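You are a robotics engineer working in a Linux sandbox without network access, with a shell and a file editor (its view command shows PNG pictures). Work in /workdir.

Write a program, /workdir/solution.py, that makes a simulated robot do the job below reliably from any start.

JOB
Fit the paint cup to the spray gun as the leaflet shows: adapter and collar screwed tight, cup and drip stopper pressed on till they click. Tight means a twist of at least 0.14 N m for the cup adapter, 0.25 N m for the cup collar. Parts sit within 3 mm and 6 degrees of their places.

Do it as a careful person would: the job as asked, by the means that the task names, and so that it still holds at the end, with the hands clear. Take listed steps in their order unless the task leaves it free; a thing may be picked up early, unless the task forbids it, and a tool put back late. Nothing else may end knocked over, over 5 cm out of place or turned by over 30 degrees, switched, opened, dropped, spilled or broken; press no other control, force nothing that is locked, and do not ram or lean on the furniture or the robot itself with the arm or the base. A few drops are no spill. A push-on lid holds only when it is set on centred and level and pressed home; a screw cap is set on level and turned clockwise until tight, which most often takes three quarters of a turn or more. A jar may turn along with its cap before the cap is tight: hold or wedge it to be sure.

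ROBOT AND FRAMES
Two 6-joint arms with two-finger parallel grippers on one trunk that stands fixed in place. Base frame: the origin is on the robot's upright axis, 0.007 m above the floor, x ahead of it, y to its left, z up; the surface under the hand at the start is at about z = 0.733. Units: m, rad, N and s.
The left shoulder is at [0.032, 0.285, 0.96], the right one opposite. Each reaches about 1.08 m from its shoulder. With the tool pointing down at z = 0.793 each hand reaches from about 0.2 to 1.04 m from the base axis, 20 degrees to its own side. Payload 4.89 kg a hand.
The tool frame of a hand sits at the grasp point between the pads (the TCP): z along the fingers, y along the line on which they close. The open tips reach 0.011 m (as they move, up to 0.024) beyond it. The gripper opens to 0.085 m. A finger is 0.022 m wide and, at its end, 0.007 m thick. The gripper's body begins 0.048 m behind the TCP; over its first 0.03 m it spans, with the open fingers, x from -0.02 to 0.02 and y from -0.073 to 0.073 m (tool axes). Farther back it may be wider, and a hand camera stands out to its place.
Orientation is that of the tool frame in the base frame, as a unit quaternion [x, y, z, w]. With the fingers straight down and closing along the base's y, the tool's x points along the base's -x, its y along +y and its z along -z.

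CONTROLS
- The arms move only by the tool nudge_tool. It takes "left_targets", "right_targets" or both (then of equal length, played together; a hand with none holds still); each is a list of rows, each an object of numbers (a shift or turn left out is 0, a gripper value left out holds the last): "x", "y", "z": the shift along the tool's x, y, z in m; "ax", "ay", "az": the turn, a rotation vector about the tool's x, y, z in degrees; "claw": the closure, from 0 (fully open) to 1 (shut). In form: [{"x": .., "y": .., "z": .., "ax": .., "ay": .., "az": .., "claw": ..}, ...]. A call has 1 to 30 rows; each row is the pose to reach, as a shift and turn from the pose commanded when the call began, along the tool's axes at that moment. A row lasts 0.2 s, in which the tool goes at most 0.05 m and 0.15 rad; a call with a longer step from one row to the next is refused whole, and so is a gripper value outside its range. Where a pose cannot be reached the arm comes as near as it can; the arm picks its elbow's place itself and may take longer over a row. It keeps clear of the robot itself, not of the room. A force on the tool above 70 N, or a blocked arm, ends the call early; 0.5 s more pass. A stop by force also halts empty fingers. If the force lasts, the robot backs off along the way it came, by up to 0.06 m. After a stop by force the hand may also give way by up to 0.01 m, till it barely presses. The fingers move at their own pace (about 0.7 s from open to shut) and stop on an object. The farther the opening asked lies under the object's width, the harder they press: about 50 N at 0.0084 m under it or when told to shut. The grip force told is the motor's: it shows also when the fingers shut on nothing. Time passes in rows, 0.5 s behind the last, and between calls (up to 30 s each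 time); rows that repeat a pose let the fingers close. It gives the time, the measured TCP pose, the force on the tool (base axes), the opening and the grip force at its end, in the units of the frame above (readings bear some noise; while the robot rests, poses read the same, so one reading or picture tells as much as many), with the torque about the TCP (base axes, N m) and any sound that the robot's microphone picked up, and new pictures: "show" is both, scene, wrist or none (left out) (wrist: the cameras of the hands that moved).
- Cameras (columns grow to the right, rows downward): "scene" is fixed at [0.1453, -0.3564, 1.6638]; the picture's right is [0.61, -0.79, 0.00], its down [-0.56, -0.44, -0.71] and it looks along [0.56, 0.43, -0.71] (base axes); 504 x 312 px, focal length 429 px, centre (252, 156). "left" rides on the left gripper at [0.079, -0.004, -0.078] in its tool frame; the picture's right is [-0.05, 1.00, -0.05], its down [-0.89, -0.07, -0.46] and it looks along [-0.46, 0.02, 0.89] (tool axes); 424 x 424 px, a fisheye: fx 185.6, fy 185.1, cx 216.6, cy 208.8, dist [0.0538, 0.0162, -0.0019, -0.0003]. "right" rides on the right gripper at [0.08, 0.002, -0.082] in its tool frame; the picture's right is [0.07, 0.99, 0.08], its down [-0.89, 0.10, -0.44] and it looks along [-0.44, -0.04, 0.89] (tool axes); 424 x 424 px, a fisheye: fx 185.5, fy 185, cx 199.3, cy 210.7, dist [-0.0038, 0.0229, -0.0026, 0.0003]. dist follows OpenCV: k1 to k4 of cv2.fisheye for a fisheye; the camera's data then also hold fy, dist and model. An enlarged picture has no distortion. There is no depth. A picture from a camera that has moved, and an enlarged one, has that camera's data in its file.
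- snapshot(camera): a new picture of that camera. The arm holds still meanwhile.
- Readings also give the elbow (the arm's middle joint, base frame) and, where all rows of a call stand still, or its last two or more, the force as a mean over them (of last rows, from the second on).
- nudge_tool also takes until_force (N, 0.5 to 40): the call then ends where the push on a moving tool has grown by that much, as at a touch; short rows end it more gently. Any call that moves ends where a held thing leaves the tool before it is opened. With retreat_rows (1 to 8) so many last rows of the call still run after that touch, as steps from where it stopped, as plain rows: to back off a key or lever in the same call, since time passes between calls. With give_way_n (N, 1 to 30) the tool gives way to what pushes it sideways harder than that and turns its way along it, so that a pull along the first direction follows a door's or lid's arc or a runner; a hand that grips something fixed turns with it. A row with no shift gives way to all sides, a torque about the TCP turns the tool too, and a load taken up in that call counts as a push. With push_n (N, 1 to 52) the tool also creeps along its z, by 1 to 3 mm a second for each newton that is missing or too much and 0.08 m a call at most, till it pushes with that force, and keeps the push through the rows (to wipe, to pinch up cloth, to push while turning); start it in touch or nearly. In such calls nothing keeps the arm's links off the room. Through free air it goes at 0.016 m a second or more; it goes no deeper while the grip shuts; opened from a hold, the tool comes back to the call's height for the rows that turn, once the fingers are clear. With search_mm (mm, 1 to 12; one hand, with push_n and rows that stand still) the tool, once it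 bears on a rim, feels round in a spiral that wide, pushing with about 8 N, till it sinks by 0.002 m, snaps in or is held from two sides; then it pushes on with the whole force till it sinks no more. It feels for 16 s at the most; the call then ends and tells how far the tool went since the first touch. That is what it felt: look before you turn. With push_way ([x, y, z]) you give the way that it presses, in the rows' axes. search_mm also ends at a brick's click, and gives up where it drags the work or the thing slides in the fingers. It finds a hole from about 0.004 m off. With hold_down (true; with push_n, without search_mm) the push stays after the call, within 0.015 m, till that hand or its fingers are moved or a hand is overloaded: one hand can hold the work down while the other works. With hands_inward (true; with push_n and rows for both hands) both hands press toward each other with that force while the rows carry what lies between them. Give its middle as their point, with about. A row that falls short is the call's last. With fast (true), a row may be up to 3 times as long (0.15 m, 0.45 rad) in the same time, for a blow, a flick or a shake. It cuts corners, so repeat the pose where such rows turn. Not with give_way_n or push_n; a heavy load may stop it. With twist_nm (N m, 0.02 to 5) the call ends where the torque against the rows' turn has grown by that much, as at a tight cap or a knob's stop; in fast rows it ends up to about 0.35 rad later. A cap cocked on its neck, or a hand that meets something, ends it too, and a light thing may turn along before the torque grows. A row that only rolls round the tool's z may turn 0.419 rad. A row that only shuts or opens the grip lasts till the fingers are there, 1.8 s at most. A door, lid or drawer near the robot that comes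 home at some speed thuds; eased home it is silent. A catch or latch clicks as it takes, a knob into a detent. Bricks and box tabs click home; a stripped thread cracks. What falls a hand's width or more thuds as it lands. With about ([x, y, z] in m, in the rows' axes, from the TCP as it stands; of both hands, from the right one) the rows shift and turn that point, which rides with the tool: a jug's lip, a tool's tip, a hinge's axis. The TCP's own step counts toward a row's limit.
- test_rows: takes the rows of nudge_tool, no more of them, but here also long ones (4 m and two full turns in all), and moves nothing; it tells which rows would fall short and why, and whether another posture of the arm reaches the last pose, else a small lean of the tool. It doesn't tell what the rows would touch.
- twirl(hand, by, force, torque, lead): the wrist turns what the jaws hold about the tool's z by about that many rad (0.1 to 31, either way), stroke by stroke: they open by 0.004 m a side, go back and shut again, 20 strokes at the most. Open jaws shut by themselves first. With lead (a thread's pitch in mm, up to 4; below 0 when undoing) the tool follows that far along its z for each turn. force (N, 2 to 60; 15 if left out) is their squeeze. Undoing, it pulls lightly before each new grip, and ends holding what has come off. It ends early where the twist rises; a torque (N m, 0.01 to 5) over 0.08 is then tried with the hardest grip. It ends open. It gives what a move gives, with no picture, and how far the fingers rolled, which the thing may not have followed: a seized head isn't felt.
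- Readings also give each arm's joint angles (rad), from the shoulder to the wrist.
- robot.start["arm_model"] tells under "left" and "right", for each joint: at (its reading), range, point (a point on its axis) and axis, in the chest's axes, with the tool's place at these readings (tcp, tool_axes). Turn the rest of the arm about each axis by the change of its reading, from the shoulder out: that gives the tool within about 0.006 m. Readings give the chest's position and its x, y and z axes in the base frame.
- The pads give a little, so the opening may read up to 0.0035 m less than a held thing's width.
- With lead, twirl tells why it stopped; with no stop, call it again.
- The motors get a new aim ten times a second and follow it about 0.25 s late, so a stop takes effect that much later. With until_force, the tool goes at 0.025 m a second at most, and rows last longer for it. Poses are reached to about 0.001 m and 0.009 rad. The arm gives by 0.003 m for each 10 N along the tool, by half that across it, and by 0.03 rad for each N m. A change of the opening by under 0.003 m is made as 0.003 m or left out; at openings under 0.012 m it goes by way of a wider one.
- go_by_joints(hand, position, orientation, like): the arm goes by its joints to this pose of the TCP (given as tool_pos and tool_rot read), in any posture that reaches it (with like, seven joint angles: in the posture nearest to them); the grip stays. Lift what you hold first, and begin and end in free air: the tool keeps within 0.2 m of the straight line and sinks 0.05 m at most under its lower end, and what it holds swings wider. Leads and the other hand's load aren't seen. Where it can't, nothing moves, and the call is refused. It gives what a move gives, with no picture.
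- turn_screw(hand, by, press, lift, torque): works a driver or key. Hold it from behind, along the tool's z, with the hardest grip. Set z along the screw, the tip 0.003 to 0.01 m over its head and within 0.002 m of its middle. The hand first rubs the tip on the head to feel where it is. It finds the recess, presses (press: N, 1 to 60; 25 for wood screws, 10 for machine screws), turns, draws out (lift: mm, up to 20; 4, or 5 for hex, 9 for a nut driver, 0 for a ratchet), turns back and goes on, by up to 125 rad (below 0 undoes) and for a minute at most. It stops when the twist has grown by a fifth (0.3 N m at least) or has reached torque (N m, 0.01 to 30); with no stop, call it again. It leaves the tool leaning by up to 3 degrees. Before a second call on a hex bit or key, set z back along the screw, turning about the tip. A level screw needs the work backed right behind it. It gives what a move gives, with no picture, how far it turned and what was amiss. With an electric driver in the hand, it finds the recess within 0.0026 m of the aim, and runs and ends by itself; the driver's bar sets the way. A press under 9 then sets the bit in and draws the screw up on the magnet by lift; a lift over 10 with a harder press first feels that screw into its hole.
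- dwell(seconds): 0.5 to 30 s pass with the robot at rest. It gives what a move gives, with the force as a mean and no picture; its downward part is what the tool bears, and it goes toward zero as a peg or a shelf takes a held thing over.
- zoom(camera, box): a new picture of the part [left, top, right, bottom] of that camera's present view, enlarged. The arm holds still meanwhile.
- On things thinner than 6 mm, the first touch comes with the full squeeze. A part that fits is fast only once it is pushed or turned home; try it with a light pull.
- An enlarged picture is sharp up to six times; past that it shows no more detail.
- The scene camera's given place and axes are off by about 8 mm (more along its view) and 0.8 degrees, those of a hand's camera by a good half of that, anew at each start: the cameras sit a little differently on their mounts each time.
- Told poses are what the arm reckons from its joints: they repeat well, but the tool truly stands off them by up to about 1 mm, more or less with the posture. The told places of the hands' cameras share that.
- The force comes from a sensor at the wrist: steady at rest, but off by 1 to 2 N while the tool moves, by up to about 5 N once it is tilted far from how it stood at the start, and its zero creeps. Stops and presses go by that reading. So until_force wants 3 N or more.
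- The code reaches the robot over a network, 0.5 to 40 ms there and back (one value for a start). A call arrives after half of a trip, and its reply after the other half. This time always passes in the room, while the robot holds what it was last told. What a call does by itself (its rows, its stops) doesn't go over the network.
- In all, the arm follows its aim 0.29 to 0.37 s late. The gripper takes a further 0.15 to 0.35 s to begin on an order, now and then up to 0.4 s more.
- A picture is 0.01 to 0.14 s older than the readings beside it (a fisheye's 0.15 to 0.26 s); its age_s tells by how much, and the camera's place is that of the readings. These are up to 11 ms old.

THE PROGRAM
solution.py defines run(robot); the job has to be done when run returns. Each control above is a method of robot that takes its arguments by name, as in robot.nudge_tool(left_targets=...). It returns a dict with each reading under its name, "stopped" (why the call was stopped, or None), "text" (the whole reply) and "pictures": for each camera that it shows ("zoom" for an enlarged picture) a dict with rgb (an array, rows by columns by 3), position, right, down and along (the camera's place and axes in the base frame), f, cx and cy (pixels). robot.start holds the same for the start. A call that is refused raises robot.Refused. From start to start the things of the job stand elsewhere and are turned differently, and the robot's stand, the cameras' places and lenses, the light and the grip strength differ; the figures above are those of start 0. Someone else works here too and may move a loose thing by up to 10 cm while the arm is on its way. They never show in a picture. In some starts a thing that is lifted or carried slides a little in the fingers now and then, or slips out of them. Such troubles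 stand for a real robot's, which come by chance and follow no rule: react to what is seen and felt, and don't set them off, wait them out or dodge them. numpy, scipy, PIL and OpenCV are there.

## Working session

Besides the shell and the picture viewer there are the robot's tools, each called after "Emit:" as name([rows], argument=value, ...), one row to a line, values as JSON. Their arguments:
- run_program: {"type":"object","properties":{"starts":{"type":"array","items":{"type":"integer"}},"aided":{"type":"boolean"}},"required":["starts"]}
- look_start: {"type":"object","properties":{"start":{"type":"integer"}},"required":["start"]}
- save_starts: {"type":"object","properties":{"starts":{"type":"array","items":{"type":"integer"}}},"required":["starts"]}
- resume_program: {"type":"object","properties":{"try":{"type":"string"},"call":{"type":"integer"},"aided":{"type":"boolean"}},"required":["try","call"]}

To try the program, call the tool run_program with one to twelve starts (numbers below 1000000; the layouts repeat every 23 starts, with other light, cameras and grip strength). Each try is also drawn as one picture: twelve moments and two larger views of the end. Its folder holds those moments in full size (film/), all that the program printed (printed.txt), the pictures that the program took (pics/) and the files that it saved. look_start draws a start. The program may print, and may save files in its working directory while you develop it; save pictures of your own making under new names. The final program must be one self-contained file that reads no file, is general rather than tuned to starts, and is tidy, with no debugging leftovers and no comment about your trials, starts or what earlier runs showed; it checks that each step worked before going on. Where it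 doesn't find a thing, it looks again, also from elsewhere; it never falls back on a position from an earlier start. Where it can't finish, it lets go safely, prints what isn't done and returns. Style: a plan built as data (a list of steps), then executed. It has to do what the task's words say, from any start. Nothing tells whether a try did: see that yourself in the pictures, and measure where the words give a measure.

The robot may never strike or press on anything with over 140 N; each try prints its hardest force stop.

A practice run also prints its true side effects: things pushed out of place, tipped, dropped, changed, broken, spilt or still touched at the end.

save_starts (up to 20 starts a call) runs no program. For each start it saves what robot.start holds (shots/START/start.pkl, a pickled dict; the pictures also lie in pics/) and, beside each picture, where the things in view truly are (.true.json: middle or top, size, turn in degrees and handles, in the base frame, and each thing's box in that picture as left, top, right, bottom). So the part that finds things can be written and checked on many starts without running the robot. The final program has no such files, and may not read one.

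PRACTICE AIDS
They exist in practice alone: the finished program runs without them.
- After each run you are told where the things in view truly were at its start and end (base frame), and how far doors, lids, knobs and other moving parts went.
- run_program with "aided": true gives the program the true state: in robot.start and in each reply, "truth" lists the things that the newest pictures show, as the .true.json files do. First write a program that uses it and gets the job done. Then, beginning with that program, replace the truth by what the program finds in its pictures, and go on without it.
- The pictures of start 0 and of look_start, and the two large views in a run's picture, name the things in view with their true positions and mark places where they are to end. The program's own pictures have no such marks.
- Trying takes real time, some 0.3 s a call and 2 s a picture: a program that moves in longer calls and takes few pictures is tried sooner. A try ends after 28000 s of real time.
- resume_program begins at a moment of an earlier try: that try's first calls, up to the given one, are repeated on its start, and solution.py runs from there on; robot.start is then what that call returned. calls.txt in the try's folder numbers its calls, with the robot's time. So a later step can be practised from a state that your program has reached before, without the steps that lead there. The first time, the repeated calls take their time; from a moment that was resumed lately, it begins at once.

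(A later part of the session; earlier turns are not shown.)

```bash
cd /workdir && cat dev/c_parts.py
```

```text
# ---------------------------------------------------------------- the parts, and fitting them to pictures

@dataclass(frozen=True)
class Grip:
    """The band by which the pads take a part, in mm at nominal size."""
    width: float
    low: float
    high: float
    floor: float  # the pads stay above this height, clear of what the part goes on


@dataclass(frozen=True, eq=False)
class Shape:
    """A turned part at nominal size, in mm, with heights from the end that goes on first."""
    name: str
    colour: str
    outline: tuple  # (radius, height) from foot to top
    grip: Grip = None
    bore: float = 0.0  # radius of the hole in the top
    foot_bore: float = 0.0
    tilts: tuple = (0, 90, 180)  # the ways in which it can rest, in degrees from upright

    @property
    def radius(self):
        return max(r for r, _ in self.outline)

    @property
    def height(self):
        return self.outline[-1][1]

    @property
    def showing(self):
        """The shape without the narrow foot, which is hidden once it is fitted."""
        outline = itertools.dropwhile(lambda corner: corner[0] < 0.95 * self.radius, self.outline)
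        return replace(self, outline=tuple(outline))

    def resting(self, spot, tilt, heading, size):
        """The part at rest with its middle over a spot on the bench."""
        sin, cos = math.sin(tilt * DEG), math.cos(tilt * DEG)
        axis = sin * level(heading) + cos * UP
        rise = max(r * sin - h * cos for r, h in self.outline)
        return Body(self, spot + (rise * UP - self.height / 2 * sin * level(heading)) * size * MM, axis, size)


STRAINER = Shape("inlet strainer", "yellow", ((3.1, 0), (4.1, 1.3), (4.1, 10.8), (5.4, 10.8), (5.4, 29), (4.1, 30.5)),
                 Grip(10.8, 11, 29, 13.5))
ADAPTER = Shape("cup adapter", "steel", ((10.8, 0), (11.4, 0.8), (11.4, 14.7), (9, 15), (9, 24.8), (7.5, 26.5)),
                Grip(22.6, 1, 14.7, 1), bore=5.7, foot_bore=7.5)
CUP = Shape("paint cup", "white", ((12.6, 0), (12.6, 10.4), (24.2, 24), (24.2, 64), (24.4, 65), (24.4, 75.1)),
            Grip(48.4, 28, 58, 22))
SIEVE = Shape("cup sieve", "green", ((17, 0), (22.3, 13.8), (24.3, 13.8), (24.3, 22.4)),
              Grip(48.6, 13.8, 22.4, 14.3), bore=21.3)
LID = Shape("cup lid", "white", ((19, 0), (20.9, 1.7), (20.9, 7.9), (24.2, 7.9), (24.2, 9.9), (18.4, 9.9),
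                                 (18.4, 19.5), (15, 22.3), (7.4, 22.3), (7.4, 29.6)),
            Grip(36.8, 9.9, 19.5, 10.7), bore=3.7, tilts=(0, 130, 180))
COLLAR = Shape("cup collar", "black", ((27.4, 0), (28.2, 2.6), (28.2, 24.3)), Grip(56.4, 3, 24, 2),
               bore=19.5, foot_bore=25)
STOPPER = Shape("drip stopper", "red", ((2.4, 0), (3.5, 1.1), (3.5, 7.2), (7.5, 7.2), (7.5, 16.3), (5.4, 18.9)),
                Grip(15, 7.2, 16.3, 6.5), tilts=(90, 180))
INLET = Shape("gun inlet", "steel", ((7, 0), (7, 10), (6, 11)), bore=4.6)
PARTS = (STRAINER, ADAPTER, CUP, SIEVE, LID, COLLAR, STOPPER)


@dataclass(frozen=True, eq=False)
class Body:
    """A shape in its place."""
    shape: Shape
    foot: np.ndarray
    axis: np.ndarray
    size: float

    def at(self, height):
        return self.foot + self.axis * height * self.size * MM

    @property
    def middle(self):
        return self.at(self.shape.height / 2)

    @property
    def top(self):
        return self.at(self.shape.height)

    @property
    def extent(self):
        return math.hypot(self.shape.radius, self.shape.height / 2) * self.size * MM

    @property
    def width(self):
        return self.shape.grip.width * self.size * MM

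    def moved(self, pose):
        return Body(self.shape, apply(pose, self.foot), pose[:3, :3] @ self.axis, self.size)

    def spokes(self, count):
        turns = np.linspace(0, 2 * math.pi, count, endpoint=False)
        return np.column_stack([np.cos(turns), np.sin(turns)]) @ axis_frame(self.foot, self.axis)[:3, :2].T

    def rings(self, count, outline=None):
        spokes = self.spokes(count) * self.size * MM
        return np.array([self.at(height) + radius * spokes for radius, height in outline or self.shape.outline])

    def surface(self, step=4):
        """Points all over the body, about `step` mm apart."""
        corners = np.array([(0, 0), *self.shape.outline, (0, self.shape.height)])
        outline = [p for a, b in zip(corners, corners[1:]) for p in np.linspace(a, b, 2 + int(norm(b - a) / step))[1:]]
        return np.concatenate([self.rings(1 + int(2 * math.pi * p[0] / step), [p])[0] for p in outline])

    def silhouette(self, view):
        mask = np.zeros(view.rgb.shape[:2], np.uint8)
        rings = view.project(self.rings(40))
        for a, b in zip(rings, rings[1:]):
            fill_hull(mask, np.r_[a, b], 1)
        return mask


def shade(view, colour):
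    """A picture that is high where the colour is."""
    red, green, blue = np.moveaxis(view.rgb, -1, 0)
    grey = (red + green + blue) / 3
    return {"yellow": np.minimum(red, green) - blue, "red": red - green, "green": green - (red + blue) / 2,
            "white": grey, "black": -grey, "steel": grey}[colour]


def contour(view, body):
    """Points of the body that make its outline in a view, with their outward normals in the picture."""
    points, tangents = [], []
    for radius, height in body.shape.outline:
        spokes = body.spokes(int(np.clip(6 * radius, 32, 90)))
        points.append(body.at(height) + radius * body.size * MM * spokes)
        tangents.append(np.cross(body.axis, spokes))
    place = axis_frame(body.foot, body.axis)
    eye = apply(inverse(place), view.eye) / (body.size * MM)
    for (r0, h0), (r1, h1) in zip(body.shape.outline, body.shape.outline[1:]):
        cos = (r0 + (r1 - r0) * (eye[2] - h0) / max(h1 - h0, 0.01)) / norm(eye[:2])
        if h1 - h0 < 3 or abs(cos) >= 1:
            continue
        for sign in (-1, 1):
            spoke = level(math.atan2(eye[1], eye[0]) + sign * math.acos(cos))
            a, b = apply(place, np.array([r0 * spoke + h0 * UP, r1 * spoke + h1 * UP]) * body.size * MM)
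            points.append(np.linspace(a, b, int(min(h1 - h0, 20)) + 2)[1:-1])
            tangents.append(np.tile(unit(b - a), (len(points[-1]), 1)))
    points, tangents = np.concatenate(points), np.concatenate(tangents)
    pixels, normals = view.project(points), image_normals(view, points, tangents)
    mask = body.silhouette(view).astype(np.float32)
    fall = sample(mask, [pixels - 2 * normals])[0] - sample(mask, [pixels + 2 * normals])[0]
    keep = abs(fall) > 0.8
    return points[keep], (normals * np.sign(fall)[:, None])[keep]


def bore_rim(view, body):
    """Points on the rim of the hole that faces the camera, with outward normals in the picture."""
    facing = unit(view.eye - body.middle) @ body.axis
    radius, centre, count = (body.shape.bore, body.top, 60) if facing > 0 else (body.shape.foot_bore, body.foot, 30)
    spokes = body.spokes(count if radius and abs(facing) > 0.35 else 0)
    points = centre + radius * body.size * MM * spokes
    normals = image_normals(view, points, np.cross(body.axis, spokes))
    return points, normals * np.sign(((view.project(points) - view.project(centre)) * normals).sum(1))[:, None]


def match_edges(view, body, reach):
    """The body's visible edge points with their normals, the nearest edges in the picture, and a weight each."""
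    reach = float(np.clip(reach * view.pixels_per_metre(body.middle), 2.5, 60))
    matches = []
    for (points, normals), is_bore in ((contour(view, body), False), (bore_rim(view, body), True)):
        pixels = view.project(points)
        seen = (pixels.min(1) > 6) & (pixels.max(1) < len(view.rgb) - 7)
        seen[seen] = view.unhidden[pixels[seen, 1].astype(int), pixels[seen, 0].astype(int)] > 0
        if not seen.any():
            continue
        points, normals, pixels = points[seen], normals[seen], pixels[seen]
        image = -20 * np.sqrt(view.rgb.mean(-1)) if is_bore else shade(view, body.shape.colour)
        offsets, fall = find_edges(image, pixels, normals, reach)
        other, rise = find_edges(-image, pixels, normals, reach)
        rise *= 0.4 if is_bore else {"steel": 1, "white": 0.4}.get(body.shape.colour, 0)  # these show either way round
        offsets, fall = np.where(rise > fall, other, offsets), np.maximum(rise, fall)
        weights = np.clip((fall - 2) / max(0.5 * np.percentile(fall, 75), 4), 0, 1)
        matches.append((points, normals, pixels + offsets[:, None] * normals, weights))
    return [np.concatenate(column) for column in zip(*matches)]


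def freedoms(shifts=(), turns=(), growth=0.0):
    """The ways a fit may change a body, each scaled to its likely amount."""
    rows = [np.r_[s, 0, 0, 0, 0] for s in shifts] + [np.r_[0, 0, 0, t, 0] for t in turns]
    return np.array(rows + [np.r_[np.zeros(6), growth]])


def fit(body, views, free, reaches=(2.5, 1.5, 1, 0.6)):
    """Pull the body's edges onto those in the views. Gives the body and the share of its edges that agree."""
    first, pivot, values = body, body.middle, np.zeros(len(free))

    def carry(change, points):
        return pivot + change[:3] + (1 + change[6]) * (points - pivot) @ rotation(change[3:6]).T

    support = 0.0
    for reach in np.array(reaches) * MM:
        change = values @ free
        matches = [(view, *match) for view in views if (match := match_edges(view, body, reach))]
        if not matches:
            return body, 0.0
        home = [pivot + (m[1] - pivot - change[:3]) @ rotation(change[3:6]) / (1 + change[6]) for m in matches]
        scale = np.concatenate([np.full(len(m[1]), m[0].pixels_per_metre(body.middle)) for m in matches])
        weights = np.concatenate([m[4] for m in matches])

        def misses(trial):
            return np.concatenate([((view.project(carry(trial @ free, points)) - pixels) * normals).sum(1)
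                                   for (view, _, normals, pixels, _), points in zip(matches, home)])

        for spread in (1.0, 0.5, 0.3, 0.2):
            miss = misses(values)
            slopes = np.column_stack([(misses(values + 1e-3 * e) - miss) / 1e-3 for e in np.eye(len(free))])
            width = np.maximum(spread * reach * scale, 0.8)
            trust = weights / (1 + (miss / width) ** 2) ** 2 / (3 * width) ** 2
            values = values - np.linalg.solve(slopes.T @ (slopes * trust[:, None]) + np.eye(len(free)),
                                              slopes.T @ (trust * miss) + values)
        change = values @ free
        body = Body(first.shape, carry(change, first.foot), rotation(change[3:6]) @ first.axis,
                    first.size * (1 + change[6]))
        agree = (abs(misses(values)) < np.maximum(1.2, 0.3 * MM * scale)) & (weights > 0.25)
        support = agree.sum() / max(len(agree), 30)
    return body, support
```

```bash
cd /workdir && cat dev/e_room.py dev/g_cell.py
```

```text
HOVER = 0.05 * UP
SNUG = 2.5 * MM  # the least clearance that a hand is given


class Space:
    """The room left to one hand by the bench, the things on it and the other arm."""

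    def __init__(self, hand, other_balls, bench, points):
        self.hand, self.other_balls, self.bench, self.things = hand, other_balls, bench, cKDTree(points)

    def clearance(self, q, gap, load=None):
        """How near the arm comes to anything. Finger tips may skim the bench."""
        balls = self.hand.balls(q, gap)
        if (balls[:, 2] - 1.2 * balls[:, 3]).min() < self.bench or apart(balls[:-12], balls[-7:]) < 0.01:
            return -1.0
        if load:
            balls = np.r_[balls, [(*apply(self.hand.arm.chain(q)[0], load.middle), load.extent)]]
        near = self.things.query(balls[:, :3], distance_upper_bound=0.12)[0] - balls[:, 3]
        return min(near.min(), apart(balls, self.other_balls) + 0.003)

    def room_for(self, poses, gap):
        """The least clearance along poses that follow one another; negative if the arm cannot go that way."""
        joints = []
        for pose in poses:
            q = self.hand.arm.joints(pose)
            if q is None or (joints and abs(q - joints[-1]).max() > 1):
                return -1.0
            joints.append(q)
        return min(self.clearance(q, gap) for q in joints)

    def strain(self, pose, gap, retreat=HOVER):
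        """How awkward a pose and the straight way to it are for the arm; infinite if they cannot be had."""
        room = self.room_for([shifted(pose, retreat * share) for share in (0, 0.3, 0.6, 1)], gap)
        if room < SNUG:
            return math.inf
        q = self.hand.arm.joints(pose)
        return (5 * MM / room) ** 2 + (0.12 / (self.hand.arm.slack(q) + 0.06)) ** 2 + 0.04 * abs(q[5])

    def route(self, goal, gap):
        """Joint angles by which the arm gets to a goal, keeping further off everything as it leaves its ends."""
        hand, start = self.hand, self.hand.joints

        def leeway(q):
            tool = hand.arm.chain(q)[0]
            return min(self.clearance(q, gap, hand.load), tool[2, 3] - self.bench - 0.08)

        def is_free(a, b):
            steps = np.linspace(a, b, 2 + int(norm((b - a) * [1, 1, 0.7, 0.4, 0.3, 0.12]) / 0.02))
            return all(leeway(q) >= min(0.025, *(room - 0.004 + 0.03 * norm(q - end) for end, room in ends))
                       for stride in (5, 1) for q in steps[stride // 2::stride])

        def detours():
            yield []
            for lift in (0.08, 0.16, 0.3, 0.5):
                for up in np.array([[0, -lift, 0, -lift, 0, 0], [0, -2 * lift, 2 * lift, 0, 0, 0]]):
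                    yield from ([start + up], [goal + up], [start + up, goal + up])
            for _ in range(150):
                change = np.random.normal([0, -0.3, 0.1, -0.1, 0, 0], 0.25, (2, 6))
                yield [start + change[0], goal + change[1]]

        ends = [(q, leeway(q)) for q in (start, goal)]
        for stops in detours():
            way = [start, *stops, goal]
            if all(hand.arm.slack(q) >= 0 for q in stops) and all(is_free(a, b) for a, b in zip(way, way[1:])):
                return way
        raise Setback(f"no free way for the {hand.name} arm")

    def travel(self, pose, gap=None):
        hand, goal = self.hand, self.hand.arm.joints(pose)
        if goal is None:
            raise Setback(f"a pose is beyond the {hand.name} arm's reach")
        way = self.route(goal, max(hand.gap, gap or 0))
        hand.follow([row for a, b in zip(way, way[1:]) for row in hand.sweep(a, b)] + [pose], gap)


# ---------------------------------------------------------------- the robot at its bench

class Cell:
    """The two hands, and what they know of the bench and the things on it."""

    def __init__(self, robot):
        self.hands = [Hand(robot, name) for name in ("left", "right")]
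        self.random = np.random.default_rng(0)
        self.middle = np.mean([hand.pose[1, 3] for hand in self.hands])
        self.bench, self.size = 0.738, 1.0  # nominal, until they are measured
        self.loose, self.fitted = {}, {}  # the parts on the bench and on the gun, by shape
        self.gun, self.gun_points = None, np.zeros((0, 3))
        self.views = []  # of the whole bench
        self.setbacks = 0  # with the present part
        unseen = self.grid(0.02).reshape(-1, 3)
        self.clutter = unseen + UP * np.interp(unseen[:, :1], (0.95, 1.05), (0.15, 0.27))

    @property
    def clicked(self):
        """Whether the part put on last has clicked home."""
        return any(hand.clicked for hand in self.hands)

    def grid(self, step):
        return plane_grid(np.array([0.9, self.middle, self.bench]), (0.45, 0.8), step)

    def whim(self):
        """A random cost that makes a step go about it differently after each setback."""
        return 0.4 * self.setbacks * self.random.random()

    def other(self, hand):
        return self.hands[hand is self.hands[0]]

    def nearer(self, point):
        return min(self.hands, key=lambda hand: norm(point - hand.arm.base))

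    def known_points(self, without=None):
        bodies = [*self.loose.values(), *self.fitted.values()]
        return np.concatenate([self.gun_points] + [body.surface() for body in bodies if body.shape is not without])

    def space(self, hand, without=None, alone=False):
        """The room that a hand has, now or with the other one parked."""
        other = self.other(hand)
        balls = other.balls(other.arm.joints(other.parking) if alone else other.joints, other.gap)
        return Space(hand, balls, self.bench, np.r_[self.clutter, self.known_points(without)])

    def park(self, hand):
        if norm((hand.pose - hand.parking)[:3, 3]) > 0.01:
            self.space(hand).travel(hand.parking)

    def travel(self, hand, pose, gap=None):
        self.park(self.other(hand))
        self.space(hand).travel(pose, gap)

    def face(self, hand, point, heading, lean, distance):
        """Point a hand's camera at a point, from as near to the given attitude (degrees) as there is room and sight."""
        space, bearing = self.space(hand, alone=True), hand.arm.bearing(point)
        poses = [hand.aimed(point, attitude(bearing + (heading + more) * DEG, (lean + steeper) * DEG), distance * far)
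                 for far in (1, 1.25, 1.6) for steeper in (0, -10, 10, -20, 20, -35, 35, -55, 55, -75, 75, 90)
                 for more in range(0, 360, 20) if abs(lean + steeper) < 75]
        eyes = np.array([apply(pose, hand.camera.mount[:3, 3]) for pose in poses]) - point
        lines = point + unit(eyes)[:, None] * np.linspace(0.075, distance, 8)[:, None]
        costs = (norm(eyes - eyes[0]) / distance + 0.2 * norm([turn_between(poses[0], pose) for pose in poses])
                 + 30 * np.maximum(0.03 - space.things.query(lines)[0].min(1), 0))
        for index in np.argsort(costs):
            if space.room_for([poses[index]], OPEN) > 0.025:
                return self.travel(hand, poses[index], OPEN)
        raise Setback(f"the {hand.name} camera cannot be brought to bear")

    def calibrate(self, hand):
        spot = np.array([0.74, self.middle + 0.15 * hand.arm.side, self.bench])
        if hand.camera.bench_colour is not None:  # it has been tried here before
            spot[:2] += self.random.uniform([-0.03, -0.15], [0.03, 0.15])
        views, pads = [], []
        for heading, lean in ((40, 35), (100, -15), (180, 0), (180, -25), (260, -15), (320, 35)):
            self.face(hand, spot, heading, lean, 0.35)
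            views.append(hand.look(spot, 0.11))
            pads.append(hand.look(apply(hand.pose, [0, 0, 0.005]), OPEN / 2 + 0.012))
        pads[0].rgb = np.median([view.rgb for view in pads], axis=0)  # what lies behind the fingers drops out
        self.bench = calibrate(hand.camera, views, pads[:1], spot)
        hand.camera.calibrated = True

    def survey(self):
        """Take views of the whole bench; from other places, and farther out, if it has been done before."""
        again, self.views = bool(self.views), []
        for hand in self.hands:
            if not hand.camera.calibrated:
                self.calibrate(hand)
            for aside in (0.03, 0.22, 0.42, 0.6)[:3 + again]:
                point = np.array([0.77, self.middle + aside * hand.arm.side, self.bench])
                point[:2] += again * self.random.uniform(-0.07, 0.07, 2)
                self.face(hand, point, 320, 22, 0.44)
                self.views += [hand.look(point + [ahead, 0, 0], 0.22) for ahead in (-0.11, 0.11)]

    def map_bench(self):
        """Note where the loose parts and all other things are in the views of the whole bench."""
        self.loose = {shape: body for shape, body in self.loose.items() if self.is_over_inlet(body)}
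        for shape in PARTS:
            if shape not in self.fitted and (found := self.candidates(shape, self.views, self.gun[:3, 3])):
                self.loose.setdefault(shape, found[0])
        self.clutter = find_clutter(self.views, self.grid(0.005), self.known_points())
        note('loose', *self.loose.values())  #DBG

    def candidates(self, shape, views, near):
        """The few places on the bench that look most like the part, with a leaning to those near a point."""
        scored = [(score - 0.5 * max(norm(body.middle - near) - 0.25, 0), body)
                  for score, body in sightings(shape, views, self.bench, self.size)]
        found = []
        for score, body in sorted(scored, key=lambda item: -item[0]):
            if score > 0.2 and len(found) < 3 and all(norm(body.middle - other.middle) > 0.025 for other in found):
                note('   candidate', score, body, truth_of(self, body))  #DBG
                found.append(body)
        return found

    def measure_inlet(self, hand, near):
        views = []
        for heading, lean in ((225, -20), (180, 5), (135, -20)):
            self.face(hand, near, heading, lean, 0.2)
            views.append(hand.look(near, 0.035))
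        inlet, support = find_inlet(views, near, self.size)
        note('inlet', hand.name, inlet, support, (inlet.top - near) / MM)  #DBG
        if support < 0.3:
            raise Setback("the gun's inlet is not to be seen")
        hand.inlet = inlet.top

    def look_twice(self, point, radius, lean=-20, distance=0.24):
        """Views of a point from two sides; after a setback, from others than before."""
        hand, views = self.nearer(point), []
        swing = min(self.setbacks, 3) * self.random.uniform(-15, 15)
        for heading in (215, 145):
            self.face(hand, point, heading + swing, lean, distance)
            views.append(hand.look(point, radius))
        return views

    def is_over_inlet(self, body):
        return norm((body.middle - self.gun[:3, 3])[:2]) < 0.035 and body.middle[2] > self.gun[2, 3] - 0.02

    def examine(self, guess):
        """Look closely at where a part is thought to be. Gives it, or None if it is not there."""
        views = self.look_twice(guess.middle, guess.extent + 0.03)
        if self.is_over_inlet(guess):
            return recognise_fitted(guess, views)
        return recognise(guess.shape, views, self.bench, self.size)

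    def guesses(self, seat):
        """Places to look for a part: where it was, round about there, anywhere on the bench, and in its seat."""
        shape, spot = seat.shape, seat.foot
        if last := self.loose.get(shape):
            spot = np.r_[last.middle[:2], self.bench]
            if self.is_over_inlet(last):
                yield seat
            elif last.middle[2] < self.bench + last.extent:
                yield last
            yield from self.candidates(shape, self.look_twice(spot, 0.19, -5, 0.36), spot)
        self.survey()
        self.map_bench()
        yield from self.candidates(shape, self.views, spot)
        self.loose[shape] = last or seat
        yield seat

    def locate(self, seat):
        for guess in self.guesses(seat):
            if body := self.examine(guess):
                self.loose[seat.shape] = body
                note('located', body, truth_of(self, body))  #DBG
                return body
        raise Setback(f"the {seat.shape.name} is not to be found")

    def seat(self, shape, height, hand=None):
        """The part in its place on the gun."""
        inlet = hand.inlet if hand else self.gun[:3, 3]
        return Body(shape, inlet + height * self.size * MM * UP, UP, self.size)

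    def free_spot(self, shape):
        """A spot on the bench near the gun, with room round it, that both hands reach."""
        spots = self.grid(0.01).reshape(-1, 3)
        spots = spots[norm((spots - self.gun[:3, 3])[:, :2]) < 0.21]
        room = cKDTree(np.r_[self.clutter, self.known_points(shape)][:, :2]).query(spots[:, :2])[0]
        far = np.max([norm(spots - hand.arm.base) for hand in self.hands], axis=0)
        return spots[np.argmax(np.minimum(room, 0.08) - 0.1 * far)]
```

```bash
cd /workdir && cat dev/h_plan.py
```

```text
# ---------------------------------------------------------------- choosing grasps

LEEWAY = 12 * MM  # how much wider than a part the fingers open
LEANS = np.outer([1, -1], [0, 15, 25, 35, 45, 55, 65, 75, 90, 105, 120, 135]).ravel()[1:] * DEG
SPINS = np.arange(0, 360, 15) * DEG


def cheapest(options):
    """The option with the least cost, which comes first in each."""
    return min(options, key=lambda option: option[0])


def grasp(body, azimuth, lean, bench, foot_free=True):
    """The tool pose that takes a part with the fingers leaning from its axis, and the length (mm) that the pads hold."""
    grip, sin, cos = body.shape.grip, math.sin(lean), math.cos(lean)
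    place = axis_frame(body.foot, body.axis) @ frame(rotation(azimuth * UP))
    axes = place[:3, :3] @ attitude(0, lean)
    out, up = np.mgrid[-14:14.1:1, -10:body.shape.height:0.5]  # places for the middle of the finger tips
    band = np.linspace(grip.low, grip.high, 10)[:, None, None] * body.size - up
    inside = np.minimum(11 - abs(band * sin - out * cos), band * cos + out * sin)
    held = np.sqrt(np.clip(inside / 8, 0, 1)).mean(0) * (grip.high - grip.low)
    corner = 11 * abs(axes[2, 0]) + ((body.width + LEEWAY) / 2 / MM + 7) * abs(axes[2, 1])
    allowed = (((up - 11 * abs(sin) + 18 * min(cos, 0) >= grip.floor * body.size) | (not foot_free))
               & ((body.foot[2] - bench) / MM + out * place[2, 0] + up * place[2, 2] - corner >= 0.8)
               & (max(body.shape.height * body.size * cos, 0) - up * cos + out * sin <= 33))
    best = np.unravel_index(np.argmax(allowed * (held - 0.01 * abs(out))), out.shape)
    tips = apply(place, np.array([out[best], 0, up[best]]) * MM)
    return frame(axes, tips - axes[:, 2] * tip_reach(body.width)), held[best] * allowed[best]


def bringing(load, target, spin):
    """The tool pose that brings a held part to the target, spun about the part's axis."""
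    return axis_frame(target.foot, target.axis) @ frame(rotation(spin * UP)) @ inverse(axis_frame(load.foot, load.axis))


def best_pick(cell, space, body, lean, foot_free):
    options = [(math.inf, None)]
    for azimuth in SPINS:
        axes = axis_frame(body.foot, body.axis)[:3, :3] @ attitude(azimuth, lean)
        if axes[2, 2] > -0.2 or abs(axes[2, 1]) > 0.55:
            continue
        pose, held = grasp(body, azimuth, lean, cell.bench, foot_free)
        if held > 2:
            cost = (4 / held) ** 2 + (axes[2, 1] / 0.25) ** 2 + angle(axes[:, 2], -UP) ** 2
            options.append((cost + space.strain(pose, body.width + LEEWAY) + cell.whim(), pose))
    return cheapest(options)


def best_place(cell, space, load, target):
    poses = [bringing(load, target, spin) for spin in SPINS]
    return cheapest((space.strain(pose, load.width + LEEWAY) + cell.whim(), pose) for pose in poses)


def resting_places(cell, shape):
    """Ways to lay a part down on a free spot, each with a cost for taking it up again."""
    spot = cell.free_spot(shape)
    bearing = cell.nearer(cell.gun[:3, 3]).arm.bearing(spot)
    stances = [(0, 0, 0), (2, 90, 180), (2.5, 90, 150), (2.5, 90, 210), (3, 90, 90), (3, 90, 270), (5, 90, 0), (9, 180, 0)]
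    return [(cost, shape.resting(spot, tilt, bearing + heading * DEG, cell.size))
            for cost, tilt, heading in stances if tilt in shape.tilts]


def plan_carry(cell, body, seat):
    """A hand, its pick pose, its place pose and the part's place there: the seat, or else a better one on the bench."""
    spaces = [cell.space(hand, body.shape, alone=True) for hand in cell.hands]
    best = (math.inf,)
    for detour, targets in ((0, [(0, seat)]), (8, resting_places(cell, body.shape))):
        if best[0] < detour:
            break
        picks = [(*best_pick(cell, space, body, lean, not detour), space) for space in spaces for lean in LEANS]
        for (extra, target), (cost, pick, space) in itertools.product(targets, sorted(picks, key=lambda pick: pick[0])):
            if detour + extra + cost < best[0]:
                more, place = best_place(cell, space, body.moved(inverse(pick)), target)
                best = cheapest([best, (detour + extra + cost + more, space.hand, pick, place, target)])
    if math.isinf(best[0]):
        raise Setback(f"there is no way to take the {body.shape.name}")
    note('carry', best[0], best[1].name, 'pick', _att(best[2]), 'place', _att(best[3]), 'seat' if best[4] is seat else best[4], body.moved(inverse(best[2])))  #DBG
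    return best[1:]


def plan_press(cell, body, gap):
    """A hand, and the pose in which the lowest edge of its finger tips lies across the middle of the part's top."""
    options = []
    for hand in cell.hands:
        space = cell.space(hand, body.shape, alone=True)
        for heading, lean in itertools.product(SPINS, np.array([-80, -65, -50, 50, 65, 80]) * DEG):
            axes = attitude(heading, lean)
            pose = frame(axes, body.top - axes @ [-math.copysign(9.5 * MM, lean), 0, tip_reach(gap)])
            cost = 3 * math.cos(lean) ** 2 + norm((pose - hand.pose)[:3, 3]) + 0.1 * norm(turn_between(hand.pose, pose))
            options.append((cost + space.strain(pose, gap) + cell.whim(), hand, pose))
    cost, hand, pose = cheapest(options)
    if math.isinf(cost):
        raise Setback(f"there is no way to press the {body.shape.name}")
    note('press', cost, hand.name, _att(pose))  #DBG
    return hand, pose


NOTCH = 6 * DEG  # the turn in each row of a screwing stroke


def turning_grips(cell, hand, body):
    """For each lean, the grips on an upright part, a notch apart and clockwise: (pose, joints, balls) or None."""
    space, gap = cell.space(hand, body.shape, alone=True), body.width + LEEWAY
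    for lean in np.array([-45, -35, -25, -15, 0, 20, 35, 50]) * DEG:
        first, grips = grasp(body, 0, lean, cell.bench)[0], []
        for turn in np.arange(0, 2 * math.pi - 1e-6, NOTCH):
            pose = turned(first, -turn * UP, body.foot)
            q, above = hand.arm.joints(pose), hand.arm.joints(shifted(pose, 0.7 * HOVER))
            fine = all(joints is not None and hand.arm.slack(joints) > 0.05 for joints in (q, above))
            fine = fine and min(space.clearance(q, gap), space.clearance(above, gap)) > SNUG
            grips.append((pose, q, hand.balls(q, gap)) if fine else None)
        yield lean, grips


def best_stroke(lean, grips, balls=None):
    """The cost and the poses of the longest stroke through such grips that keeps clear of the balls."""
    grips = [grip if grip and (balls is None or apart(grip[2], balls) > 0) else None for grip in grips]
    longest, stroke = [], []
    for grip in grips * 2:
        if not grip or (stroke and abs(grip[1] - stroke[-1][1]).max() > 0.3):
            stroke = []
        stroke = stroke + [grip] if grip else stroke
        longest = max(longest, stroke, key=len)
    spare = max(len(longest) - 30, 0) // 2
    poses = [grip[0] for grip in longest[spare:spare + 30]]
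    return (30 / len(poses) + lean ** 2 if len(poses) > 6 else math.inf), poses


def side_holds(cell, hand, body):
    """The ways (cost, pose, balls) in which a hand can hold an upright part from the side."""
    space, gap = cell.space(hand, body.shape, alone=True), body.width + 2 * LEEWAY
    for heading, lean in itertools.product(hand.arm.bearing(body.foot) + SPINS, np.array([-85, -69, 69, 85]) * DEG):
        axes = attitude(heading, lean)
        for depth in range(8, -17, -3):  # of the finger tips past the part's axis, in mm
            pose = frame(axes, body.at(body.shape.grip.low + 6) - axes[:, 2] * (tip_reach(body.width) - depth * MM))
            if math.isfinite(cost := space.strain(pose, gap, -0.06 * axes[:, 2])):
                yield cost + 8 - depth, pose, hand.balls(hand.arm.joints(pose), body.width)
                break


def plan_screwing(cell, body, steadied):
    """The hand that turns a part, the poses of its stroke, and the pose in which the other holds the steadied part."""
    options = [(math.inf,)]
    for hand in cell.hands:
        holds = list(side_holds(cell, cell.other(hand), steadied)) if steadied else [(0, None, None)]
        for (lean, grips), (more, hold, balls) in itertools.product(turning_grips(cell, hand, body), holds):
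            cost, stroke = best_stroke(lean, grips, balls)
            options.append((cost + more / 3 + norm(body.top - hand.arm.base) + cell.whim(), hand, stroke, hold))
    best = cheapest(options)
    if math.isinf(best[0]):
        raise Setback(f"there is no way to turn the {body.shape.name}")
    note('screwing', best[0], best[1].name, _att(best[2][0]), len(best[2]), best[3] is not None and _att(best[3]))  #DBG
    return best[1:]
```

```bash
cd /workdir && cat dev/i_job.py
```

```text
# ---------------------------------------------------------------- handling the parts

FIRM, HARD = 5 * MM, 10 * MM  # how far under a part's width the fingers are driven


def open_round(hand, body):
    hand.set_gap(body.width + LEEWAY)


def holds(hand, body):
    return -4 * MM < hand.gap - body.width < 2 * MM


def close_on(hand, body, squeeze):
    hand.set_gap(max(body.width - squeeze, 0))
    if not holds(hand, body):
        note('   gap', hand.gap, body.width)  #DBG
        raise Setback(f"the fingers did not close on the {body.shape.name}")


def close_view(hand, body):
    return [hand.look(body.middle, body.extent + 0.014)]


def still_there(hand, body):
    seen, support = fit(body, close_view(hand, body), freedoms(2 * MM * ALONG_BENCH, [0.05 * UP], 0.01))
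    note('  there', support, (seen.middle - body.middle) / MM, truth_of(hand, seen))  #DBG
    if support < 0.3 or norm(seen.middle - body.middle) > 4 * MM:
        raise Setback(f"the {body.shape.name} is no longer where it was")
    return replace(seen, size=body.size)


def pick_up(cell, hand, body, pose):
    cell.travel(hand, shifted(pose, HOVER), body.width + LEEWAY)
    seen = still_there(hand, body)
    pose = shifted(pose, (seen.middle - body.middle) * [1, 1, 0])
    if hand.feel(pose):
        note('  touched', (hand.pose - pose)[:3, 3] / MM)  #DBG
        if hand.pose[2, 3] > pose[2, 3] + 2 * MM:
            raise Setback(f"the fingers met something over the {body.shape.name}")
        hand.move(shifted(hand.aim, (tip_reach(body.width) - tip_reach(hand.gap) + MM) * UP))
    load = still_there(hand, seen).moved(inverse(hand.pose))
    close_on(hand, body, HARD)
    hand.load = Body(body.shape, load.foot * [1, 0, 1], unit(load.axis * [1, 0, 1]), body.size)  # the pads centre it
    del cell.loose[body.shape]
    hand.move(shifted(hand.aim, HOVER), 0.012)
    check_grip(hand)


def check_grip(hand):
    if not holds(hand, hand.load):
        raise Setback(f"the {hand.load.shape.name} has slipped out of the fingers")


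def look_at_load(hand):
    """See whether the part has slid in the fingers, and if so, where to."""
    check_grip(hand)
    x, y, z = hand.pose[:3, :3].T
    held = hand.held
    views, free = close_view(hand, held), freedoms([MM * x, 0.3 * MM * y, MM * z], [0.05 * y], 0.005)
    slides = [0 * UP] + [-far * MM * way for far in (3.5, 7, 10.5) for way in (UP, -z, unit(UP - z))]
    fits = [fit(replace(held, foot=held.foot + slide), views, free) for slide in slides]
    seen, support = max(fits, key=lambda result: result[1] - 10 * norm(result[0].middle - held.middle))
    note('  load', support, (seen.foot - held.foot) / MM, angle(seen.axis, held.axis) / DEG, fits[0][1], 'prior', truth_of(hand, held), 'seen', truth_of(hand, seen))  #DBG
    if support > 0.4 and max(norm(seen.foot - held.foot), norm(seen.top - held.top)) > 1.5 * MM:
        hand.load = replace(seen, size=held.size).moved(inverse(hand.pose))


def aligned(pose, load, target):
    """The pose, changed by as little as puts the held part on the target."""
    held = load.moved(pose)
    turn = unit(np.cross(held.axis, target.axis)) * angle(held.axis, target.axis)
    return shifted(turned(pose, turn, held.foot), target.foot - held.foot)


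def let_go(cell, hand):
    hand.ease_off()
    body, hand.load = hand.held, None
    cell.loose[body.shape] = body
    open_round(hand, body)
    hand.move(shifted(hand.aim, HOVER), 0.012)


def put_down(cell, hand, pose, place):
    cell.travel(hand, shifted(pose, HOVER))
    look_at_load(hand)
    pose = aligned(pose, hand.load, place)
    hand.move(shifted(pose, HOVER / 2))
    hand.feel(shifted(pose, -6 * MM * UP))
    let_go(cell, hand)


def lower_onto(cell, hand, pose, seat):
    """Lower the held part into its seat, feeling round for the way in wherever it lands on a rim."""
    def proud():
        check_grip(hand)
        note('  at', (hand.held.foot - seat.foot) / MM, 'proud', (hand.held.foot - seat.foot)[2] / MM)  #DBG
        return (hand.held.foot - seat.foot)[2]

    cell.travel(hand, shifted(pose, HOVER))
    hand.clicked = cell.other(hand).clicked = False
    for _ in range(3):
        look_at_load(hand)
        pose = aligned(pose, hand.load, seat)
        hand.move(shifted(pose, 0.6 * HOVER))
        if hand.feel(shifted(pose, -8 * MM * UP), step=0.003):
            note('  touch', True, (hand.held.foot - seat.foot) / MM)  #DBG
            before, now = math.inf, proud()
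            while 1.5 * MM < now < before - 1.5 * MM:
                hand.search()
                before, now = now, proud()
            if now < 2.5 * MM:
                return
        hand.move(shifted(pose, 0.6 * HOVER), 0.01)
    raise Setback(f"the {seat.shape.name} does not go into its seat")


def sits(body, seat):
    if body is None:
        return False
    off = body.middle - seat.middle
    note('  seat', off / MM, angle(body.axis, UP) / DEG, truth_of(0, seat))  #DBG
    return max(norm(off[:2]), off[2]) < 3 * MM and angle(body.axis, seat.axis) < 5 * DEG


def check_seat(cell, hand, seat):
    """See that a part sits in its seat: from where the hand is, and if in doubt from two more sides."""
    if not (sits(recognise_fitted(seat, close_view(hand, seat)), seat) or sits(cell.examine(seat), seat)):
        raise Setback(f"the {seat.shape.name} does not sit in its place")


def run_down(hand, body, stroke, limit):
    """Turn a part clockwise, stroke by stroke, until it resists. Gives the angle turned."""
    total, press = 0.0, -2.5 * MM * UP
    while total < 7 * 2 * math.pi:
        close_on(hand, body, FIRM)
        hand.play([shifted(stroke[0], press)])
        stopped = hand.play([shifted(pose, press) for pose in stroke[1:]], twist_nm=limit)
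        turn = norm(turn_between(stroke[0], hand.pose))
        total += turn
        note('  stroke', stopped, total / DEG, hand.reading("torque")[2], hand.force, (hand.pose - stroke[0])[2, 3] / MM)  #DBG
        open_round(hand, body)
        hand.play(stroke[:round(turn / NOTCH) + 1:2][::-1] + stroke[:1], fast=True)
        if stopped:
            return total
    raise Setback(f"the {body.shape.name} does not get tight")


def tighten(hand, body, stroke, twist):
    """Turn on in small steps until the twist is measured. Tells whether it was."""
    zero = hand.twist(body.foot, 2)
    close_on(hand, body, HARD)
    felt = 0.0
    for turn in np.arange(2.5, 36, 2.5) * DEG:
        hand.play([turned(stroke[0], -turn * UP, body.foot)])
        if (felt := hand.twist(body.foot) - zero) >= twist:
            break
    open_round(hand, body)
    note('  tighten', felt, turn / DEG, 'zero after', hand.twist(body.foot, 2) - zero)  #DBG
    hand.move(stroke[0])
    return felt >= twist


# ---------------------------------------------------------------- the steps

def look_round(cell, _):
    cell.survey()
    gun = find_gun(cell.views, cell.grid(0.005), cell.size)
    if gun is None:
        raise Setback("the gun is not to be found")
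    views = [view for view in cell.views if sample(view.unhidden, [view.project(gun[:3, 3] + 0.03 * np.r_[ALONG_BENCH, -ALONG_BENCH])]).all()]
    gun[:3, 3] = find_inlet(views, gun[:3, 3], cell.size)[0].top
    cell.gun, cell.size = gun, np.clip((gun[2, 3] - cell.bench) / (GUN_HEIGHT * MM), 0.85, 1.15)
    cell.gun_points = gun_points(gun, cell.bench, cell.size)
    cell.map_bench()
    for hand in cell.hands[::-1]:
        cell.measure_inlet(hand, gun[:3, 3])
    gun[:3, 3] = cell.nearer(gun[:3, 3]).inlet
    cell.size = (gun[2, 3] - cell.bench) / (GUN_HEIGHT * MM)
    cell.gun_points = gun_points(gun, cell.bench, cell.size)
    note('size', cell.size, 'bench', cell.bench)  #DBG


def set_on(cell, step):
    seat = cell.seat(step.part, step.height)
    for _ in range(4):
        body = cell.locate(seat)
        if sits(body, seat):
            break
        hand, pick, place, target = plan_carry(cell, body, seat)
        pick_up(cell, hand, body, pick)
        if target is seat:
            seat = cell.seat(step.part, step.height, hand)
            lower_onto(cell, hand, place, seat)
            let_go(cell, hand)
            check_seat(cell, hand, seat)
            break
        put_down(cell, hand, place, target)
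    else:
        raise Setback(f"no grasp brings the {step.part.name} to the gun")
    del cell.loose[step.part]
    cell.fitted[step.part] = seat


def press_home(cell, step):
    if cell.clicked:
        return
    body = cell.seat(step.part, step.height)
    gap = max(2 * step.part.outline[-1][0] * cell.size - 8.5, 2) * MM
    hand, pose = plan_press(cell, body, gap)
    seat = cell.seat(step.part, step.height, hand)
    pose = shifted(pose, seat.foot - body.foot)
    cell.travel(hand, shifted(pose, HOVER / 2), gap)
    if not hand.feel(shifted(pose, -6 * MM * UP), step=0.003):
        raise Setback(f"the {step.part.name} is not under the fingers")
    note('  touch', (hand.pose - pose)[:3, 3] / MM)  #DBG
    hand.bear_down(52)
    hand.move(shifted(pose, HOVER / 2), 0.006)
    cell.face(hand, seat.middle, 180, -20, 0.2)
    if not cell.clicked:
        raise Setback(f"the {step.part.name} did not click")
    check_seat(cell, hand, seat)


def screw_tight(cell, step):
    body = cell.seat(step.part, step.height + 3)  # half way down its thread
    steadied = cell.fitted.get(step.steadied)
    hand, stroke, hold = plan_screwing(cell, body, steadied)
    stroke = [shifted(pose, hand.inlet - cell.gun[:3, 3]) for pose in stroke]
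    seat, helper = cell.seat(step.part, step.height, hand), cell.other(hand)
    if steadied:
        cell.travel(helper, hold @ frame(origin=-0.06 * UP), steadied.width + 2 * LEEWAY)
        if helper.feel(hold, 8):
            raise Setback(f"the fingers met something beside the {step.steadied.name}")
        helper.set_gap(steadied.width - 2 * HARD)  # at full stretch the tips stop short of the widest place
        note('  hold', helper.gap / MM, steadied.width / MM, helper.force)  #DBG
        if helper.gap < steadied.width - 1.6 * HARD:
            raise Setback(f"the fingers did not close on the {step.steadied.name}")
    else:
        cell.park(helper)
    cell.space(hand).travel(shifted(stroke[0], HOVER * 0.7), body.width + LEEWAY)
    if hand.feel(stroke[0]):
        raise Setback(f"the fingers met something over the {step.part.name}")
    tight = False
    for _ in range(8):
        run_down(hand, seat, stroke, 0.9 * step.twist)
        if tight := tighten(hand, seat, stroke, 1.3 * step.twist + 0.035):
            break
    hand.move(shifted(stroke[0], HOVER * 0.7), 0.012)
    if steadied:
        helper.set_gap(steadied.width + 2 * LEEWAY)
        helper.move(hold @ frame(origin=-0.06 * UP))
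    if not tight:
        raise Setback(f"the {step.part.name} does not get tight")
    check_seat(cell, hand, seat)


@dataclass(frozen=True)
class Step:
    text: str
    act: object
    part: Shape = None
    height: float = 0.0  # of the part's foot over the inlet's top once the step is done, in mm at nominal size
    twist: float = 0.0  # N m
    steadied: Shape = None  # the part that the other hand keeps from turning


PLAN = [
    Step("find the gun and the parts", look_round),
    Step("put the strainer into the inlet", set_on, STRAINER, -10.3),
    Step("set the adapter on the inlet", set_on, ADAPTER, -6.3),
    Step("screw the adapter tight", screw_tight, ADAPTER, -11.0, twist=0.14),
    Step("set the cup on the adapter", set_on, CUP, 5.8),
    Step("press the cup on till it clicks", press_home, CUP, 5.0),
    Step("put the sieve into the cup", set_on, SIEVE, 66.0),
    Step("put the lid on", set_on, LID, 81.8),
    Step("set the collar on the cup", set_on, COLLAR, 75.9),
    Step("screw the collar tight", screw_tight, COLLAR, 69.3, twist=0.25, steadied=CUP),
    Step("set the drip stopper into the lid", set_on, STOPPER, 105.8),
    Step("press the drip stopper in till it clicks", press_home, STOPPER, 104.2),
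]
TRIES = 7


def recover(cell, hand):
    """After a setback, lay down what the hand holds, or open it, and draw it back."""
    if hand.load and not holds(hand, hand.load):
        cell.loose[hand.load.shape], hand.load = hand.held, None
    if hand.load:
        hand.move(shifted(hand.aim, HOVER / 2), 0.01)
        space = cell.space(hand, alone=True)
        options = [(*best_place(cell, space, hand.load, place), extra, place)
                   for extra, place in resting_places(cell, hand.load.shape)]
        _, pose, _, place = min(options, key=lambda option: option[0] + option[2])
        put_down(cell, hand, pose, place)
    elif cell.space(hand).clearance(hand.joints, hand.gap) < 0.02 or hand.pose[2, 3] < cell.bench + 0.08:
        hand.ease_off()
        hand.set_gap(hand.gap + LEEWAY)
        hand.move(shifted(hand.aim, HOVER if hand.aim[2, 2] < -0.5 else -0.06 * hand.aim[:3, 2]), 0.012)


def run(robot):
    cell = Cell(robot)

    def works(act, subject):
        try:
            act(cell, subject)
        except (Setback, robot.Refused) as trouble:
            print(f"Setback: {trouble}")
            return False
        return True

    parts, done = [step.part for step in PLAN], 0
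    while done < len(PLAN) and cell.setbacks < TRIES:
        step = PLAN[done]
        note('STEP', step.text)  #DBG
        if works(step.act, step):
            done += 1
            cell.setbacks *= step.part in parts[done:]
            continue
        cell.setbacks += 1
        for hand in cell.hands:
            any(works(recover, hand) for _ in range(2))
        if step.part in cell.fitted:  # go back, and see first whether it is still in its place
            cell.loose[step.part] = cell.fitted.pop(step.part)
        done = parts.index(step.part)
    for hand in cell.hands:
        works(Cell.park, hand)
    left = "; ".join(step.text for step in PLAN[done:])
    print(f"Not done: {left}" if left else "Done: the cup is fitted.")
```

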